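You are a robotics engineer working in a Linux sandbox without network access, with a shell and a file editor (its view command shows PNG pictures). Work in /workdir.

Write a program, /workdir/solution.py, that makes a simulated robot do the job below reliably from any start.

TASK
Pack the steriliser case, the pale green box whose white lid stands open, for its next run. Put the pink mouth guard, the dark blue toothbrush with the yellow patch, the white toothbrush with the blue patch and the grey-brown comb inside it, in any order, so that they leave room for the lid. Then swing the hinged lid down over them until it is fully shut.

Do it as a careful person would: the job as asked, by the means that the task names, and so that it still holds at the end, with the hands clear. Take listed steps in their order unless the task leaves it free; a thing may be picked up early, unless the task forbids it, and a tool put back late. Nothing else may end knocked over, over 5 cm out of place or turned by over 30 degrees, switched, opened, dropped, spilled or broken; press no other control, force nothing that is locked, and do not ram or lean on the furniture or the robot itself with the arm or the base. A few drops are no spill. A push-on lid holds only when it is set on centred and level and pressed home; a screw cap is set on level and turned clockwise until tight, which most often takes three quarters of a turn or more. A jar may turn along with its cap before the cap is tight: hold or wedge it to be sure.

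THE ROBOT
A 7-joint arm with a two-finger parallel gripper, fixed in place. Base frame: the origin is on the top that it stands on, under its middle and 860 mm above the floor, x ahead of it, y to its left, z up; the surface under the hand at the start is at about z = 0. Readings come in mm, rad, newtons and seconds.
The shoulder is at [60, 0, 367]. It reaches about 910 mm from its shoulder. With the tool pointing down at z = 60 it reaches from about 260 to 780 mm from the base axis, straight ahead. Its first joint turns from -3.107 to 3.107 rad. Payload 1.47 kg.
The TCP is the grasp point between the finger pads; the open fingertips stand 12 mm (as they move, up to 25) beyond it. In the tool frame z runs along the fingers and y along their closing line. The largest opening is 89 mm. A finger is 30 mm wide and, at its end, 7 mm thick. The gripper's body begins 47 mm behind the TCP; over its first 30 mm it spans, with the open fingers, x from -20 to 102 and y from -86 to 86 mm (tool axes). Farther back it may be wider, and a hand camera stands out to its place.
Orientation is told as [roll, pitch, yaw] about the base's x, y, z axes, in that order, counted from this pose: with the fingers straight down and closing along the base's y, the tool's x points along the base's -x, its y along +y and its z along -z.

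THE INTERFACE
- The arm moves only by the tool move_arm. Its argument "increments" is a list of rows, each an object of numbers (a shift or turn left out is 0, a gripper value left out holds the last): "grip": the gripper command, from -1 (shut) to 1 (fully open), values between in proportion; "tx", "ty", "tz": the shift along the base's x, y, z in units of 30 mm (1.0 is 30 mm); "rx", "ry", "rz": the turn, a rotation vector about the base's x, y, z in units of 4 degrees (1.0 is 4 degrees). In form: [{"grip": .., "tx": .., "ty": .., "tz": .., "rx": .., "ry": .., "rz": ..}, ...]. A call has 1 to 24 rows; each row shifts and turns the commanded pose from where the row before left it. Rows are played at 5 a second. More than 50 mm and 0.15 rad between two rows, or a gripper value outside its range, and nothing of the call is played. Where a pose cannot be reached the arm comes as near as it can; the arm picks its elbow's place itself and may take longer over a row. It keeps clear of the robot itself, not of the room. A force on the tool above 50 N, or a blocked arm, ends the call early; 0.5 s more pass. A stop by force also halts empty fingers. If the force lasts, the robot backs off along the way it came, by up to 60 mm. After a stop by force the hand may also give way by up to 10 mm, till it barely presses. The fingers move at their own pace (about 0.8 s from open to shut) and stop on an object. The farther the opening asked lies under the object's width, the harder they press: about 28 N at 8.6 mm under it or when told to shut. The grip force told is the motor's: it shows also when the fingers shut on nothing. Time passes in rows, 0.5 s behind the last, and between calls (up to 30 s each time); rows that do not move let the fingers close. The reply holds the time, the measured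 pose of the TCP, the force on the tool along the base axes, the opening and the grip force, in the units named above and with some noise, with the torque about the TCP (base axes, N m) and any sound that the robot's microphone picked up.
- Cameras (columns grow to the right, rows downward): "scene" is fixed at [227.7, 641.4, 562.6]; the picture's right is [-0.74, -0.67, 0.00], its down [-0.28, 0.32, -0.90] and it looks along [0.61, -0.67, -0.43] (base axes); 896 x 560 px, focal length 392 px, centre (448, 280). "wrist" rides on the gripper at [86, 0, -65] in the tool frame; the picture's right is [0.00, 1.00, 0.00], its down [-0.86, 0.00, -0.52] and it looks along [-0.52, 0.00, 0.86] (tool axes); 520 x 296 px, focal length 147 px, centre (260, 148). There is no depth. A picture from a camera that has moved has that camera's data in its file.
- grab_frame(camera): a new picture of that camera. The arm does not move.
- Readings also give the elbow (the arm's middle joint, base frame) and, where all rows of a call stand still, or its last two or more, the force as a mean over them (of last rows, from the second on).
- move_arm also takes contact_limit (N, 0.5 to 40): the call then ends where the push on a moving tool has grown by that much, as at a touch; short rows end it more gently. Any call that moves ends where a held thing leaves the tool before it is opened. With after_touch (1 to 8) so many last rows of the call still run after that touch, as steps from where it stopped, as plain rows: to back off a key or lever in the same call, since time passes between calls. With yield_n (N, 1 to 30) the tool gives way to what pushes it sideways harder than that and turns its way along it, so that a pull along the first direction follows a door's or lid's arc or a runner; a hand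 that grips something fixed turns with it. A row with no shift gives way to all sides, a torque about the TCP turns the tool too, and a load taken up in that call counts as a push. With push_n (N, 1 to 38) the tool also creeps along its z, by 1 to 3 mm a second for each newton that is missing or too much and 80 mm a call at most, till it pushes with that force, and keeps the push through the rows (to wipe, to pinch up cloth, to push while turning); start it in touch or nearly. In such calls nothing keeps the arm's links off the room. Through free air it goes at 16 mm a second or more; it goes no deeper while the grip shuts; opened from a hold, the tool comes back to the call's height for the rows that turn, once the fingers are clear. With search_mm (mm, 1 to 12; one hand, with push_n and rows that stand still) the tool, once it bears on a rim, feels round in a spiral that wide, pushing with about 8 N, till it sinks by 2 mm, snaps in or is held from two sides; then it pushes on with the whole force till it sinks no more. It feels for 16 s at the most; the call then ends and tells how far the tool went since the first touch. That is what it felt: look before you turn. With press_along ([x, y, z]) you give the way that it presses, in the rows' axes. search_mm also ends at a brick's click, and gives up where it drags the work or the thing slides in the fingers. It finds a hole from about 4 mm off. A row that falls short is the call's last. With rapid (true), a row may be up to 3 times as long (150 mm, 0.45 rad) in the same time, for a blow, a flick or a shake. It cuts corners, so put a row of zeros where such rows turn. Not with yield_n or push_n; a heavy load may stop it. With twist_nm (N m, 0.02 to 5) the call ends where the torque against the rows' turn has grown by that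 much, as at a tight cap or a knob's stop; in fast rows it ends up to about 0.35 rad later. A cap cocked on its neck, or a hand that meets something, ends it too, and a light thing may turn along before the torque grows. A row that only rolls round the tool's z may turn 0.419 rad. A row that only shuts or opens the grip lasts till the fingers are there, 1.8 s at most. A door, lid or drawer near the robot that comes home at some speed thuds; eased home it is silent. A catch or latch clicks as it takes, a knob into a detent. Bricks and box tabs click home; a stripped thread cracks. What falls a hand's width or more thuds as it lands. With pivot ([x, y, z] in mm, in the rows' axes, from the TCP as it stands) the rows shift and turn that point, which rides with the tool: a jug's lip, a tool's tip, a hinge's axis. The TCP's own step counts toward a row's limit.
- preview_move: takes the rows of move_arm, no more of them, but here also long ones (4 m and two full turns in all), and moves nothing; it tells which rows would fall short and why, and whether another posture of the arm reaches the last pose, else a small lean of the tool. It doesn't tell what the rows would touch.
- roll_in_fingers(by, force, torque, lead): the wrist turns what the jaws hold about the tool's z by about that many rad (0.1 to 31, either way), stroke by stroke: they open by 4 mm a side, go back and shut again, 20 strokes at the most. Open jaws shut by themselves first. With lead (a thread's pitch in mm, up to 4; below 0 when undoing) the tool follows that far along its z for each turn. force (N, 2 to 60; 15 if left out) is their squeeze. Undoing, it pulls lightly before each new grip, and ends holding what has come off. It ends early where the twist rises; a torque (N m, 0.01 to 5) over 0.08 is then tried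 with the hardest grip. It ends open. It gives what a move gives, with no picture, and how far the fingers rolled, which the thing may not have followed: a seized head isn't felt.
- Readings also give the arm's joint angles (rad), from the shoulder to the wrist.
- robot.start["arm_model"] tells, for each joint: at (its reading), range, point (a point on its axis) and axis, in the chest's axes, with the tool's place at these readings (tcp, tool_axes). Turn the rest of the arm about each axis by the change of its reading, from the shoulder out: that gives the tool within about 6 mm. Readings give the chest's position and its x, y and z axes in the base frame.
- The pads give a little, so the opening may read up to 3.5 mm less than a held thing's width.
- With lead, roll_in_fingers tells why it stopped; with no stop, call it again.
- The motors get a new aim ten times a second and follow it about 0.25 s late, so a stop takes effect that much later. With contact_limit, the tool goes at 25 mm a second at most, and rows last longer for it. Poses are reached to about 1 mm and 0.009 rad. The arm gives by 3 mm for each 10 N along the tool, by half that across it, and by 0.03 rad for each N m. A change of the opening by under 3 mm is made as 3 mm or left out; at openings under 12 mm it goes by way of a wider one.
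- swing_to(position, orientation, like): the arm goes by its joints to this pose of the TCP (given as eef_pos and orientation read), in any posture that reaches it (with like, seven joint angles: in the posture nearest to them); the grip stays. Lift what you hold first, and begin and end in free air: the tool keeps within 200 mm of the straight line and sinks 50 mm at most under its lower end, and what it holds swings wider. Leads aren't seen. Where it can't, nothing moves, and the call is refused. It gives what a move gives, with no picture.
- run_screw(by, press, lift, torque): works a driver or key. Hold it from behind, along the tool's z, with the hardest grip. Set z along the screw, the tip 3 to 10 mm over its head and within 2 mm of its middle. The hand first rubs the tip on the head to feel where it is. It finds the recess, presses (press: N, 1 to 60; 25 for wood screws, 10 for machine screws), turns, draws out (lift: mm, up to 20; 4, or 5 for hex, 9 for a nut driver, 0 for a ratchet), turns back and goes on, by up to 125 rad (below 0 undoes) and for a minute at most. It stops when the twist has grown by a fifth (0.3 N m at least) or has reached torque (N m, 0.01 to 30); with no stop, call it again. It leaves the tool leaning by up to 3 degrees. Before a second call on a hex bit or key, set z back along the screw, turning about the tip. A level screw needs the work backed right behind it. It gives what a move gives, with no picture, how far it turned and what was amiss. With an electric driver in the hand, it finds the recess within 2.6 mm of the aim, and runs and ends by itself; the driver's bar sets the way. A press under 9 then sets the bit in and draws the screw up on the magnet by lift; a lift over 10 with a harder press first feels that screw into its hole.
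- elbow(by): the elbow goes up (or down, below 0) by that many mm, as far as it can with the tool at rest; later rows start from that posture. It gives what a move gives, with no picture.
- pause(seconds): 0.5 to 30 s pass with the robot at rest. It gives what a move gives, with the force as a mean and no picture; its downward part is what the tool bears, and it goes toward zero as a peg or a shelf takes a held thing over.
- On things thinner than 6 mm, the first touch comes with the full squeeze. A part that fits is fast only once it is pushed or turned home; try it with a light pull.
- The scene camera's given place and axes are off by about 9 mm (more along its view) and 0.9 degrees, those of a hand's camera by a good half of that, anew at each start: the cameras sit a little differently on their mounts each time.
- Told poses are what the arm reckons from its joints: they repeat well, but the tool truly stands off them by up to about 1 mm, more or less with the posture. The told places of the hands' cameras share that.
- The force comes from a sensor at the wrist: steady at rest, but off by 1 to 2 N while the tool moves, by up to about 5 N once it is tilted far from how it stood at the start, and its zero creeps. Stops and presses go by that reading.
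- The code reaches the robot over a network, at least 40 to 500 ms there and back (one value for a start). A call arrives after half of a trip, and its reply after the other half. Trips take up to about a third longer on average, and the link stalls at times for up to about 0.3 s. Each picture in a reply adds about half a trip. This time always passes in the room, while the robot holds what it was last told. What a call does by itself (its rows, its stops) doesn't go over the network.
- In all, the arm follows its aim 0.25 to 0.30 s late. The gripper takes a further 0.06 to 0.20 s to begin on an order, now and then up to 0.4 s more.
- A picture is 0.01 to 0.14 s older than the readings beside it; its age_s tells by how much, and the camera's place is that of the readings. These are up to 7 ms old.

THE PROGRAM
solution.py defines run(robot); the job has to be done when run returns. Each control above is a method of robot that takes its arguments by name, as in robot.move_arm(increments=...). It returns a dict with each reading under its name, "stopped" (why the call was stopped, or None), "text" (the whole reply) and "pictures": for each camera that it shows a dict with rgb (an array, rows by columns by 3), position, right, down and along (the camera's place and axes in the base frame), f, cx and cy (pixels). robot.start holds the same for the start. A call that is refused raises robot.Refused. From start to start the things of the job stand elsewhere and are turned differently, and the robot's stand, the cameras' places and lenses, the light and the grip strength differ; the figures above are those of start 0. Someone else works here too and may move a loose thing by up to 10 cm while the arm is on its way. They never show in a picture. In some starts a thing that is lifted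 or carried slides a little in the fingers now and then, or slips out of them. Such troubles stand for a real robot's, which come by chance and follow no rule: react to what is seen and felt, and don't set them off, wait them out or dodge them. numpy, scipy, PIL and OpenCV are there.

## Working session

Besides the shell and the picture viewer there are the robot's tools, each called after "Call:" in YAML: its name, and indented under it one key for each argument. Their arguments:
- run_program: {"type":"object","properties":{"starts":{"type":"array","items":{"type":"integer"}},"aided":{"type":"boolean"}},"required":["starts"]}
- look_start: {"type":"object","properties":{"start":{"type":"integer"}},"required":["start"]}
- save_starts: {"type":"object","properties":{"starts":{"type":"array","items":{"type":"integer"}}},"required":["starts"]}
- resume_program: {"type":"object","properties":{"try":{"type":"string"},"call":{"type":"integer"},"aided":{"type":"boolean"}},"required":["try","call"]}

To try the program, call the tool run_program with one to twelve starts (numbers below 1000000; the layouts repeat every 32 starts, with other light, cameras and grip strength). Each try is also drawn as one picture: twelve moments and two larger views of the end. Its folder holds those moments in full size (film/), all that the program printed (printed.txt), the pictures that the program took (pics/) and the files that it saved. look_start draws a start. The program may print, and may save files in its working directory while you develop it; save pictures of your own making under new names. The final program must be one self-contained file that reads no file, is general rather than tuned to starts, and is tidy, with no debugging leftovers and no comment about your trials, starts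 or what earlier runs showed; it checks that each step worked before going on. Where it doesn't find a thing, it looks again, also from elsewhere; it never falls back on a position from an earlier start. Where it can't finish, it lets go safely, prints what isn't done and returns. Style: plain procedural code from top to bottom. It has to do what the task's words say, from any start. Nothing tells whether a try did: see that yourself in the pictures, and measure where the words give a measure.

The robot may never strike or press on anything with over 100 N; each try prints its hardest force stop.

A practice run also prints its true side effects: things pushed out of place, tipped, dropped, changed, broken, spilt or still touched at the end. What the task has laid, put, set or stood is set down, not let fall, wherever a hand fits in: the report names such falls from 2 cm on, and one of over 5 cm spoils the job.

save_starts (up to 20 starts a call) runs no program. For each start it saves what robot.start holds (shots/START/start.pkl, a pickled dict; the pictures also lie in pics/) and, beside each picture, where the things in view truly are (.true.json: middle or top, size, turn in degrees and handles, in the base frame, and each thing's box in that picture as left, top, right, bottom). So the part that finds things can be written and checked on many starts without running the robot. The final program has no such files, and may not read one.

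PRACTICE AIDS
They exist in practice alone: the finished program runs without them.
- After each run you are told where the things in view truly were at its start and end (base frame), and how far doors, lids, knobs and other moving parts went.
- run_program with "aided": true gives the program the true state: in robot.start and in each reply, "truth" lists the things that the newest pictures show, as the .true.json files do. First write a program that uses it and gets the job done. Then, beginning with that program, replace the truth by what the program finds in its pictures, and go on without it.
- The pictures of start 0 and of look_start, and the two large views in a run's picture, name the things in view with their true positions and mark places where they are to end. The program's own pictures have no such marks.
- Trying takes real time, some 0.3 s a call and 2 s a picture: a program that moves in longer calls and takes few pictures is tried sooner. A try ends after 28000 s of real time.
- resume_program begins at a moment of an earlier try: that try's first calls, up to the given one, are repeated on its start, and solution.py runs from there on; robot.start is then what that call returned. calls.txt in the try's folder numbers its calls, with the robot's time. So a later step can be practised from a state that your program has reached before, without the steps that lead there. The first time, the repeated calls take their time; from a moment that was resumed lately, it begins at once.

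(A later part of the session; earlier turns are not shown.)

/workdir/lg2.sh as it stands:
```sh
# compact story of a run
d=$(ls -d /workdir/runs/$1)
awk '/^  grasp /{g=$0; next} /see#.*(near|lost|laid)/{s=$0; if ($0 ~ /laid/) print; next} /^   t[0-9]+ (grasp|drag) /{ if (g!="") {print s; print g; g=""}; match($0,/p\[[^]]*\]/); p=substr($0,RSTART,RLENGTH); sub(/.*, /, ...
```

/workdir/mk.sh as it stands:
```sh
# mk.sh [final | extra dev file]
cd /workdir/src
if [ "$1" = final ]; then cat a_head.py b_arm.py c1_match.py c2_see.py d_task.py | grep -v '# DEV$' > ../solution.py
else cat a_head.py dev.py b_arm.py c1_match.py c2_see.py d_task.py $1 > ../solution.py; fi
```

Call:
run_program:
  starts: [25,4,8,13,19,22]
  aided: true

```text
start 25: the program ran to its end; ended at 410 s after 173 calls; force stops 0; side effects: none; picture: runs/027_start25/film.png
truly, at the start (base frame, mm): mouth guard middle [209.0, -58.0, 6.0], turned -8.0 degrees; UV steriliser middle [77.0, -485.0, 38.0], turned -131.0 degrees; toothbrush middle [314.0, -383.0, 6.0], turned -137.0 degrees; toothbrush middle [334.0, -315.0, 6.0], turned -137.0 degrees; comb middle [468.0, -337.0, 3.0], turned -47.0 degrees; UV steriliser lid middle [144.0, -540.0, 147.0], turned to 103.0 degrees (shut 0.0, open 105.0); nail lamp start button middle [-184.0, -438.0, 94.0], slid to -0.0 (shut 0.0, open 3.0); UV steriliser plug middle [-51.0, -617.0, 22.0], turned 134.0 degrees; nail lamp middle [-182.0, -437.0, 46.0], turned 135.0 degrees; UV steriliser cord middle [61.0, -586.0, 13.0]; nail lamp plug middle [-342.0, -526.0, 130.0], turned 135.0 degrees; red gel nail stand middle [14.0, -339.0, 13.0], turned 135.0 degrees
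truly, at the end (base frame, mm): UV steriliser middle [77.0, -485.0, 38.0], turned -132.0 degrees; UV steriliser lid middle [72.0, -480.0, 79.0], turned to -0.0 degrees (shut 0.0, open 105.0); UV steriliser cord middle [61.0, -586.0, 13.0]; red gel nail stand middle [14.0, -339.0, 13.0], turned 135.0 degrees; nail lamp start button middle [-184.0, -438.0, 94.0], slid to -0.0 (shut 0.0, open 3.0); UV steriliser plug middle [-50.0, -617.0, 22.0], turned 135.0 degrees; nail lamp middle [-182.0, -437.0, 46.0], turned 135.0 degrees; teal gel nail stand middle [-21.0, -233.0, 13.0], turned 135.0 degrees; brass hoop middle [233.0, -629.0, 3.0], turned 135.0 degrees; nail polish bottle middle [-141.0, -240.0, 36.0], turned 135.0 degrees; gold ring middle [304.0, -573.0, 3.0], turned 135.0 degrees; nail polish bottle middle [-113.0, -184.0, 36.0], turned 155.0 degrees; nail lamp plug middle [-342.0, -526.0, 130.0], turned 135.0 degrees; nail lamp cord middle [-303.0, -510.0, 29.0]; ultrasonic bath lid middle [231.0, -829.0, 114.0], turned to -0.0 degrees (shut 0.0, open 105.0); silver bangle middle [325.0, -679.0, 4.0], turned 135.0 degrees
truly, parts that move: UV steriliser lid turns from 0 (shut) to 105 (open) degrees: 103 at the start, -0 to 105 on the way, -0 at the end; nail lamp start button slides from 0 (shut) to 3 (open) mm: -0 at the start, -0 to -0 on the way, -0 at the end; ultrasonic bath start button slides from 0 (shut) to 3 (open) mm: -0 at the start, -0 to -0 on the way, -0 at the end; ultrasonic bath lid turns from 0 (shut) to 105 (open) degrees: -0 at the start, -0 to -0 on the way, -0 at the end
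The case is packed and its lid is shut.

start 4: the program ran to its end; ended at 426 s after 202 calls; force stops 0; side effects: none; picture: runs/027_start4/film.png
truly, at the start (base frame, mm): mouth guard middle [264.0, 92.0, 6.0], turned 153.0 degrees; UV steriliser middle [474.0, -206.0, 35.0], turned -117.0 degrees; toothbrush middle [492.0, -49.0, 6.0], turned -92.0 degrees; toothbrush middle [459.0, 13.0, 6.0], turned -92.0 degrees; comb middle [654.0, 53.0, 3.0], turned 5.0 degrees; UV steriliser lid middle [547.0, -244.0, 145.0], turned to 100.1 degrees (shut 0.0, open 105.0); UV steriliser start button middle [394.0, -216.0, 35.0], slid to -0.0 (shut 0.0, open 3.0)
truly, at the end (base frame, mm): UV steriliser middle [474.0, -206.0, 35.0], turned -117.0 degrees; UV steriliser lid middle [469.0, -203.0, 76.0], turned to -0.0 degrees (shut 0.0, open 105.0); UV steriliser start button middle [394.0, -216.0, 35.0], slid to -0.0 (shut 0.0, open 3.0); UV steriliser cord middle [537.0, -274.0, 31.0]; UV steriliser plug middle [548.0, -306.0, 22.0], turned -179.0 degrees; gold ring middle [620.0, -190.0, 3.0], turned 180.0 degrees; red gel nail stand middle [250.0, -230.0, 13.0], turned 180.0 degrees; brass hoop middle [610.0, -280.0, 3.0], turned 180.0 degrees; ultrasonic bath start button middle [715.0, -333.0, 55.0], slid to -0.0 (shut 0.0, open 3.0); silver bangle middle [710.0, -250.0, 4.0], turned 180.0 degrees; teal gel nail stand middle [150.0, -180.0, 13.0], turned 180.0 degrees; nail lamp start button middle [180.0, -440.0, 94.0], slid to -0.0 (shut 0.0, open 3.0); water jug middle [790.0, -120.0, 73.0], turned 70.0 degrees; ultrasonic bath lid middle [750.0, -423.0, 114.0], turned to -0.0 degrees (shut 0.0, open 105.0); nail lamp middle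 [180.0, -438.0, 46.0], turned 180.0 degrees; ultrasonic bath middle [750.0, -419.0, 55.0], turned 180.0 degrees
truly, parts that move: UV steriliser lid turns from 0 (shut) to 105 (open) degrees: 100.1 at the start, -0 to 100.4 on the way, -0 at the end; UV steriliser start button slides from 0 (shut) to 3 (open) mm: -0 at the start, -0 to -0 on the way, -0 at the end; ultrasonic bath lid turns from 0 (shut) to 105 (open) degrees: -0 at the start, -0 to -0 on the way, -0 at the end; nail lamp start button slides from 0 (shut) to 3 (open) mm: -0 at the start, -0 to -0 on the way, -0 at the end; ultrasonic bath start button slides from 0 (shut) to 3 (open) mm: -0 at the start, -0 to -0 on the way, -0 at the end; nail drawer slides from 0 (shut) to 400 (open) mm: 0 at the start, 0 to 0 on the way, 0 at the end
The mouth guard slipped out of the fingers.
The case is packed and its lid is shut.

start 8: the program ran to its end; ended at 391 s after 189 calls; force stops 0; side effects: none; picture: runs/027_start8/film.png
truly, at the start (base frame, mm): mouth guard middle [286.0, 383.0, 6.0], turned -154.0 degrees; UV steriliser middle [462.0, 112.0, 35.0], turned 145.0 degrees; toothbrush middle [348.0, 278.0, 6.0], turned -47.0 degrees; toothbrush middle [280.0, 299.0, 6.0], turned -47.0 degrees; comb middle [394.0, 537.0, 3.0], turned 41.0 degrees; UV steriliser lid middle [414.0, 45.0, 145.0], turned to 100.1 degrees (shut 0.0, open 105.0); UV steriliser start button middle [464.0, 193.0, 35.0], slid to -0.0 (shut 0.0, open 3.0); UV steriliser cord middle [476.0, -3.0, 18.0]; red gel nail stand middle [304.0, -21.0, 13.0], turned -135.0 degrees; gold ring middle [537.0, 269.0, 3.0], turned -135.0 degrees; brass hoop middle [594.0, 198.0, 3.0], turned -135.0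 degrees; nail lamp start button middle [403.0, -219.0, 94.0], slid to -0.0 (shut 0.0, open 3.0)
truly, at the end (base frame, mm): UV steriliser middle [462.0, 112.0, 35.0], turned 145.0 degrees; UV steriliser lid middle [466.0, 118.0, 76.0], turned to -0.0 degrees (shut 0.0, open 105.0); UV steriliser cord middle [476.0, -3.0, 18.0]; brass hoop middle [594.0, 198.0, 3.0], turned -135.0 degrees; gold ring middle [537.0, 269.0, 3.0], turned -135.0 degrees; ultrasonic bath start button middle [706.0, 235.0, 55.0], slid to -0.0 (shut 0.0, open 3.0); silver bangle middle [643.0, 290.0, 4.0], turned -135.0 degrees; UV steriliser plug middle [580.0, -84.0, 22.0], turned -133.0 degrees; ultrasonic bath lid middle [794.0, 196.0, 114.0], turned to -0.0 degrees (shut 0.0, open 105.0); red gel nail stand middle [304.0, -21.0, 13.0], turned -135.0 degrees; water jug middle [608.0, 439.0, 73.0], turned 115.0 degrees; ultrasonic bath middle [791.0, 199.0, 55.0], turned -135.0 degrees; nail lamp start button middle [403.0, -219.0, 94.0], slid to -0.0 (shut 0.0, open 3.0); nail lamp middle [402.0, -218.0, 46.0], turned -135.0 degrees; teal gel nail stand middle [198.0, -57.0, 13.0], turned -135.0 degrees; ultrasonic bath plug middle [894.0, 26.0, 130.0], turned -135.0 degrees
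truly, parts that move: UV steriliser lid turns from 0 (shut) to 105 (open) degrees: 100.1 at the start, -0 to 100.3 on the way, -0 at the end; UV steriliser start button slides from 0 (shut) to 3 (open) mm: -0 at the start, -0 to -0 on the way, -0 at the end; nail lamp start button slides from 0 (shut) to 3 (open) mm: -0 at the start, -0 to -0 on the way, -0 at the end; ultrasonic bath start button slides from 0 (shut) to 3 (open) mm: -0 at the start, -0 to -0 on the way, -0 at the end; ultrasonic bath lid turns from 0 (shut) to 105 (open) degrees: -0 at the start, -0 to -0 on the way, -0 at the end; nail drawer slides from 0 (shut) to 400 (open) mm: 0 at the start, 0 to 0 on the way, 0 at the end
The case is packed and its lid is shut.

start 13: the program ran to its end; ended at 387 s after 168 calls; force stops 0; side effects: none; picture: runs/027_start13/film.png
truly, at the start (base frame, mm): mouth guard middle [269.0, -27.0, 6.0], turned 19.0 degrees; UV steriliser middle [551.0, -322.0, 35.0], turned 170.0 degrees; toothbrush middle [593.0, -49.0, 6.0], turned -92.0 degrees; toothbrush middle [559.0, 14.0, 6.0], turned -92.0 degrees; comb middle [451.0, 94.0, 3.0], turned 14.0 degrees; UV steriliser lid middle [536.0, -403.0, 145.0], turned to 100.1 degrees (shut 0.0, open 105.0)
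truly, at the end (base frame, mm): UV steriliser middle [551.0, -325.0, 35.0], turned 170.0 degrees; UV steriliser lid middle [552.0, -319.0, 76.0], turned to -0.0 degrees (shut 0.0, open 105.0); UV steriliser start button middle [519.0, -251.0, 35.0], slid to -0.0 (shut 0.0, open 3.0); UV steriliser cord middle [517.0, -416.0, 44.0]; brass hoop middle [710.0, -280.0, 3.0], turned -180.0 degrees; UV steriliser plug middle [500.0, -470.0, 22.0], turned 180.0 degrees; gold ring middle [720.0, -190.0, 3.0], turned -180.0 degrees; red gel nail stand middle [350.0, -230.0, 13.0], turned -180.0 degrees; ultrasonic bath start button middle [815.0, -333.0, 55.0], slid to -0.0 (shut 0.0, open 3.0); ultrasonic bath lid middle [850.0, -423.0, 114.0], turned to -0.0 degrees (shut 0.0, open 105.0); nail lamp start button middle [280.0, -440.0, 94.0], slid to -0.0 (shut 0.0, open 3.0); silver bangle middle [810.0, -250.0, 4.0], turned 180.0 degrees; nail lamp middle [280.0, -438.0, 46.0], turned -180.0 degrees; ultrasonic bath middle [850.0, -419.0, 55.0], turned -180.0 degrees; water jug middle [890.0, -120.0, 73.0], turned 70.0 degrees; teal gel nail stand middle [250.0, -180.0, 13.0], turned -180.0 degrees
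truly, parts that move: UV steriliser lid turns from 0 (shut) to 105 (open) degrees: 100.1 at the start, -0 to 100.4 on the way, -0 at the end; UV steriliser start button slides from 0 (shut) to 3 (open) mm: -0 at the start, -0 to -0 on the way, -0 at the end; nail lamp start button slides from 0 (shut) to 3 (open) mm: -0 at the start, -0 to -0 on the way, -0 at the end; ultrasonic bath start button slides from 0 (shut) to 3 (open) mm: -0 at the start, -0 to -0 on the way, -0 at the end; ultrasonic bath lid turns from 0 (shut) to 105 (open) degrees: -0 at the start, -0 to -0 on the way, -0 at the end; wax warmer dial turns from 0 (shut) to 240 (open) degrees: 0 at the start, 0 to 0 on the way, 0 at the end; battery drawer slides from 0 (shut) to 400 (open) mm: 0 at the start, 0 to 0 on the way, 0 at the end
The case is packed and its lid is shut.

start 19: the program ran to its end; ended at 401 s after 189 calls; force stops 0; side effects: none; picture: runs/027_start19/film.png
truly, at the start (base frame, mm): mouth guard middle [227.0, 226.0, 6.0], turned 156.0 degrees; UV steriliser middle [530.0, 132.0, 35.0], turned 144.0 degrees; toothbrush middle [383.0, 314.0, 6.0], turned -47.0 degrees; toothbrush middle [315.0, 334.0, 6.0], turned -47.0 degrees; comb middle [218.0, 367.0, 3.0], turned -65.0 degrees; UV steriliser lid middle [482.0, 64.0, 145.0], turned to 100.1 degrees (shut 0.0, open 105.0); UV steriliser start button middle [533.0, 212.0, 35.0], slid to -0.0 (shut 0.0, open 3.0); gold ring middle [573.0, 304.0, 3.0], turned -135.0 degrees; red gel nail stand middle [339.0, 14.0, 13.0], turned -135.0 degrees; UV steriliser cord middle [516.0, 21.0, 18.0]; brass hoop middle [629.0, 233.0, 3.0], turned -135.0 degrees; water jug middle [643.0, 474.0, 73.0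], turned 115.0 degrees
truly, at the end (base frame, mm): UV steriliser middle [529.0, 129.0, 35.0], turned 144.0 degrees; UV steriliser lid middle [533.0, 134.0, 76.0], turned to -0.0 degrees (shut 0.0, open 105.0); UV steriliser start button middle [532.0, 210.0, 35.0], slid to -0.0 (shut 0.0, open 3.0); brass hoop middle [629.0, 233.0, 3.0], turned -135.0 degrees; UV steriliser cord middle [515.0, 20.0, 18.0]; gold ring middle [573.0, 304.0, 3.0], turned -135.0 degrees; ultrasonic bath start button middle [741.0, 270.0, 55.0], slid to -0.0 (shut 0.0, open 3.0); ultrasonic bath lid middle [829.0, 231.0, 114.0], turned to -0.0 degrees (shut 0.0, open 105.0); UV steriliser plug middle [615.0, -49.0, 22.0], turned -135.0 degrees; silver bangle middle [679.0, 325.0, 4.0], turned -135.0 degrees; ultrasonic bath middle [826.0, 234.0, 55.0], turned -135.0 degrees; red gel nail stand middle [339.0, 14.0, 13.0], turned -135.0 degrees; water jug middle [643.0, 474.0, 73.0], turned 115.0 degrees; nail lamp start button middle [438.0, -184.0, 94.0], slid to -0.0 (shut 0.0, open 3.0); nail lamp middle [437.0, -182.0, 46.0], turned -135.0 degrees
truly, parts that move: UV steriliser lid turns from 0 (shut) to 105 (open) degrees: 100.1 at the start, -0 to 100.5 on the way, -0 at the end; UV steriliser start button slides from 0 (shut) to 3 (open) mm: -0 at the start, -0 to -0 on the way, -0 at the end; ultrasonic bath start button slides from 0 (shut) to 3 (open) mm: -0 at the start, -0 to -0 on the way, -0 at the end; nail lamp start button slides from 0 (shut) to 3 (open) mm: -0 at the start, -0 to -0 on the way, -0 at the end; ultrasonic bath lid turns from 0 (shut) to 105 (open) degrees: -0 at the start, -0 to -0 on the way, -0 at the end
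The case is packed and its lid is shut.

start 22: the program ran to its end; ended at 507 s after 235 calls; force stops 0; side effects: none; picture: runs/027_start22/film.png
truly, at the start (base frame, mm): mouth guard middle [304.0, 200.0, 6.0], turned 113.0 degrees; UV steriliser middle [513.0, 102.0, 35.0], turned -165.0 degrees; toothbrush middle [383.0, 314.0, 6.0], turned -47.0 degrees; toothbrush middle [315.0, 334.0, 6.0], turned -47.0 degrees; comb middle [157.0, 293.0, 3.0], turned -59.0 degrees; UV steriliser lid middle [534.0, 22.0, 145.0], turned to 100.1 degrees (shut 0.0, open 105.0); UV steriliser start button middle [453.0, 155.0, 35.0], slid to -0.0 (shut 0.0, open 3.0)
truly, at the end (base frame, mm): UV steriliser middle [515.0, 100.0, 35.0], turned -166.0 degrees; UV steriliser lid middle [513.0, 106.0, 76.0], turned to -0.0 degrees (shut 0.0, open 105.0); UV steriliser start button middle [455.0, 154.0, 35.0], slid to -0.0 (shut 0.0, open 3.0); UV steriliser cord middle [562.0, 9.0, 35.0]; brass hoop middle [629.0, 233.0, 3.0], turned -135.0 degrees; gold ring middle [573.0, 304.0, 3.0], turned -135.0 degrees; UV steriliser plug middle [615.0, -50.0, 22.0], turned -135.0 degrees; red gel nail stand middle [339.0, 14.0, 13.0], turned -135.0 degrees; ultrasonic bath start button middle [741.0, 270.0, 55.0], slid to -0.0 (shut 0.0, open 3.0); silver bangle middle [679.0, 325.0, 4.0], turned -135.0 degrees; ultrasonic bath lid middle [829.0, 231.0, 114.0], turned to -0.0 degrees (shut 0.0, open 105.0); nail lamp start button middle [438.0, -184.0, 94.0], slid to -0.0 (shut 0.0, open 3.0); nail lamp middle [437.0, -182.0, 46.0], turned -135.0 degrees; ultrasonic bath middle [826.0, 234.0, 55.0], turned -135.0 degrees; teal gel nail stand middle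 [233.0, -21.0, 13.0], turned -135.0 degrees
truly, parts that move: UV steriliser lid turns from 0 (shut) to 105 (open) degrees: 100.1 at the start, -0 to 102.3 on the way, -0 at the end; UV steriliser start button slides from 0 (shut) to 3 (open) mm: -0 at the start, -0 to -0 on the way, -0 at the end; ultrasonic bath start button slides from 0 (shut) to 3 (open) mm: -0 at the start, -0 to -0 on the way, -0 at the end; nail lamp start button slides from 0 (shut) to 3 (open) mm: -0 at the start, -0 to -0 on the way, -0 at the end; ultrasonic bath lid turns from 0 (shut) to 105 (open) degrees: -0 at the start, -0 to -0 on the way, -0 at the end
The case is packed and its lid is shut.
```

```bash
cd /workdir; for s in 25 4 8 13 19 22; do echo "== $s"; sh lg2.sh 027_start$s | sed -n '/DROP/,/laid: white/p' | grep -v '^    z' | head -34; done
```

```text
== 25
  DROP blue tb [ 324. -325.    0.]
  RETRY blue tb
  see#10 near: blue tb 0.39 [311,-340,6] [-45,0,0] err [1,4,0] t90
  grasp blue tb ([12,0],0,0,0,3,'push',0,74) -3.2
  height 5.8
  see#12 laid: blue tb 0.47 [90,-500,27] [-131,0,0] err [0,2,-2] t91
  see#14 near: white tb 0.28 [332,-315,6] [-44,0,0] err [-2,-2,0] t90
  grasp white tb ([12,0],0,0,0,0,'push',0,111) -5.9
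  height 5.2
  see#16 laid: white tb 0.25 [69,-480,26] [-132,0,0] err [-1,-2,-7] t91
== 4
  DROP blue tb [466.  -2.   0.]
  RETRY blue tb
  see#12 near: blue tb 0.36 [469,-22,6] [0,0,0] err [0,3,0] t90
  grasp blue tb ([-8,0],0,0,32,7,'push',0,10) 14.1
  height -9.2
  see#14 laid: blue tb 0.48 [493,-216,24] [58,0,0] err [2,2,0] t90
  see#16 near: white tb 0.09 [457,12,6] [1,0,0] err [-2,-2,0] t90
  grasp white tb ([12,0],0,0,0,0,'push',0,19) -6
  height 4.5
  see#18 laid: white tb 0.46 [463,-201,24] [61,0,0] err [-3,-3,-6] t90
== 8
  DROP blue tb [298. 291.   0.]
  RETRY blue tb
  see#10 near: blue tb 0.47 [303,290,6] [44,0,0] err [5,-6,0] t90
  grasp blue tb ('rake',[40,38,0],10,90,0,13,42) 5.5
  see#15 near: blue tb 0.34 [338,319,6] [40,0,0] err [-3,-4,0] t90
  grasp blue tb ([42,0],0,0,16,0,'push',0,45) 7.4
  height 4
  see#17 laid: blue tb 0.37 [440,79,25] [-41,0,0] err [3,0,1] t90
  see#19 near: white tb 0.23 [281,295,6] [45,0,0] err [-2,-3,0] t90
  grasp white tb ([12,0],0,0,0,0,'push',0,68) -5.9
  height 5.4
  see#21 laid: white tb 0.39 [463,114,24] [-36,0,0] err [0,-6,-6] t90
== 13
  DROP blue tb [560.  -1.   0.]
  RETRY blue tb
  see#10 near: blue tb 0.38 [563,-27,6] [-1,0,0] err [2,3,0] t90
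  grasp blue tb ([12,0],0,0,0,0,'push',0,153) -6
  height -1.9
  see#12 laid: blue tb 0.41 [552,-340,25] [-11,0,0] err [0,5,1] t90
  see#14 near: white tb 0.29 [557,12,6] [0,0,0] err [-2,-2,0] t90
  grasp white tb ([12,0],0,0,0,0,'push',0,189) -6
  height 4.5
  see#16 laid: white tb 0.43 [553,-311,25] [-10,0,0] err [-1,-2,-5] t90
== 19
  DROP blue tb [333. 328.   0.]
  RETRY blue tb
  see#10 near: blue tb 0.49 [337,327,6] [44,0,0] err [3,-3,0] t90
  grasp blue tb ('rake',[39,38,0],10,90,0,13,78) 5.5
  see#14 near: blue tb 0.35 [381,361,15] [42,-6,1] err [7,-6,8] t90
  grasp blue tb ([42,0],0,0,16,0,'push',0,79) 6.3
  height 0.2
  see#16 laid: blue tb 0.42 [513,117,24] [-37,0,0] err [4,-3,0] t90
  see#18 near: white tb 0.20 [316,331,6] [45,0,0] err [-2,-3,0] t90
  grasp white tb ([12,0],0,0,0,0,'push',0,106) -5.9
  height 6
  see#20 laid: white tb 0.41 [536,138,24] [-37,0,0] err [1,-4,-6] t90
== 22
  DROP blue tb [319. 314.   0.]
  RETRY blue tb
  see#11 near: blue tb 0.46 [325,314,6] [46,0,0] err [3,-4,0] t90
  grasp blue tb ('rake',[38,39,0],10,90,0,13,66) 5.5
  see#15 near: blue tb 0.36 [358,342,6] [41,0,0] err [-4,-3,0] t90
  grasp blue tb ([27,0],0,0,0,0,'push',0,144) 15.5
  RETRY blue tb
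  see#18 near: blue tb -0.01 [365,342,6] [48,0,0] err [1,-8,0] t90
  grasp blue tb ('rake',[30,-18,0],7.2,70,0,13,190) 5.4
  see#22 near: blue tb 0.39 [370,337,6] [29,0,0] err [-1,-3,0] t90
  grasp blue tb ([27,0],0,0,0,0,'push',0,130) -3.8
  height -1.4
  see#24 laid: blue tb 0.43 [519,85,25] [15,0,0] err [0,-2,1] t90
  see#26 near: white tb 0.27 [312,334,6] [42,0,0] err [-3,-2,0] t90
  grasp white tb ([12,0],0,0,0,0,'push',0,146) -5.8
  height 5.2
  see#28 laid: white tb 0.38 [504,113,25] [15,0,0] err [-3,-1,-5] t90
```

```bash
cd /workdir && sh mk.sh final && ./py -m py_compile solution.py; md5sum solution.py; awk 'length>120' solution.py | wc -l; grep -n 'DEV\|"dev"\|stage\|truth\|pickle\|open(' solution.py; cp solution.py old/sol_028.py; mkdir -p old/src6; cp src/a_head.py src/b_arm.py src/c1_match.py src/c2_see.py src/d_task.py old/src6/
```

```text
aad03482412d0fc6c68c32ab9cd940cb  solution.py
0
```

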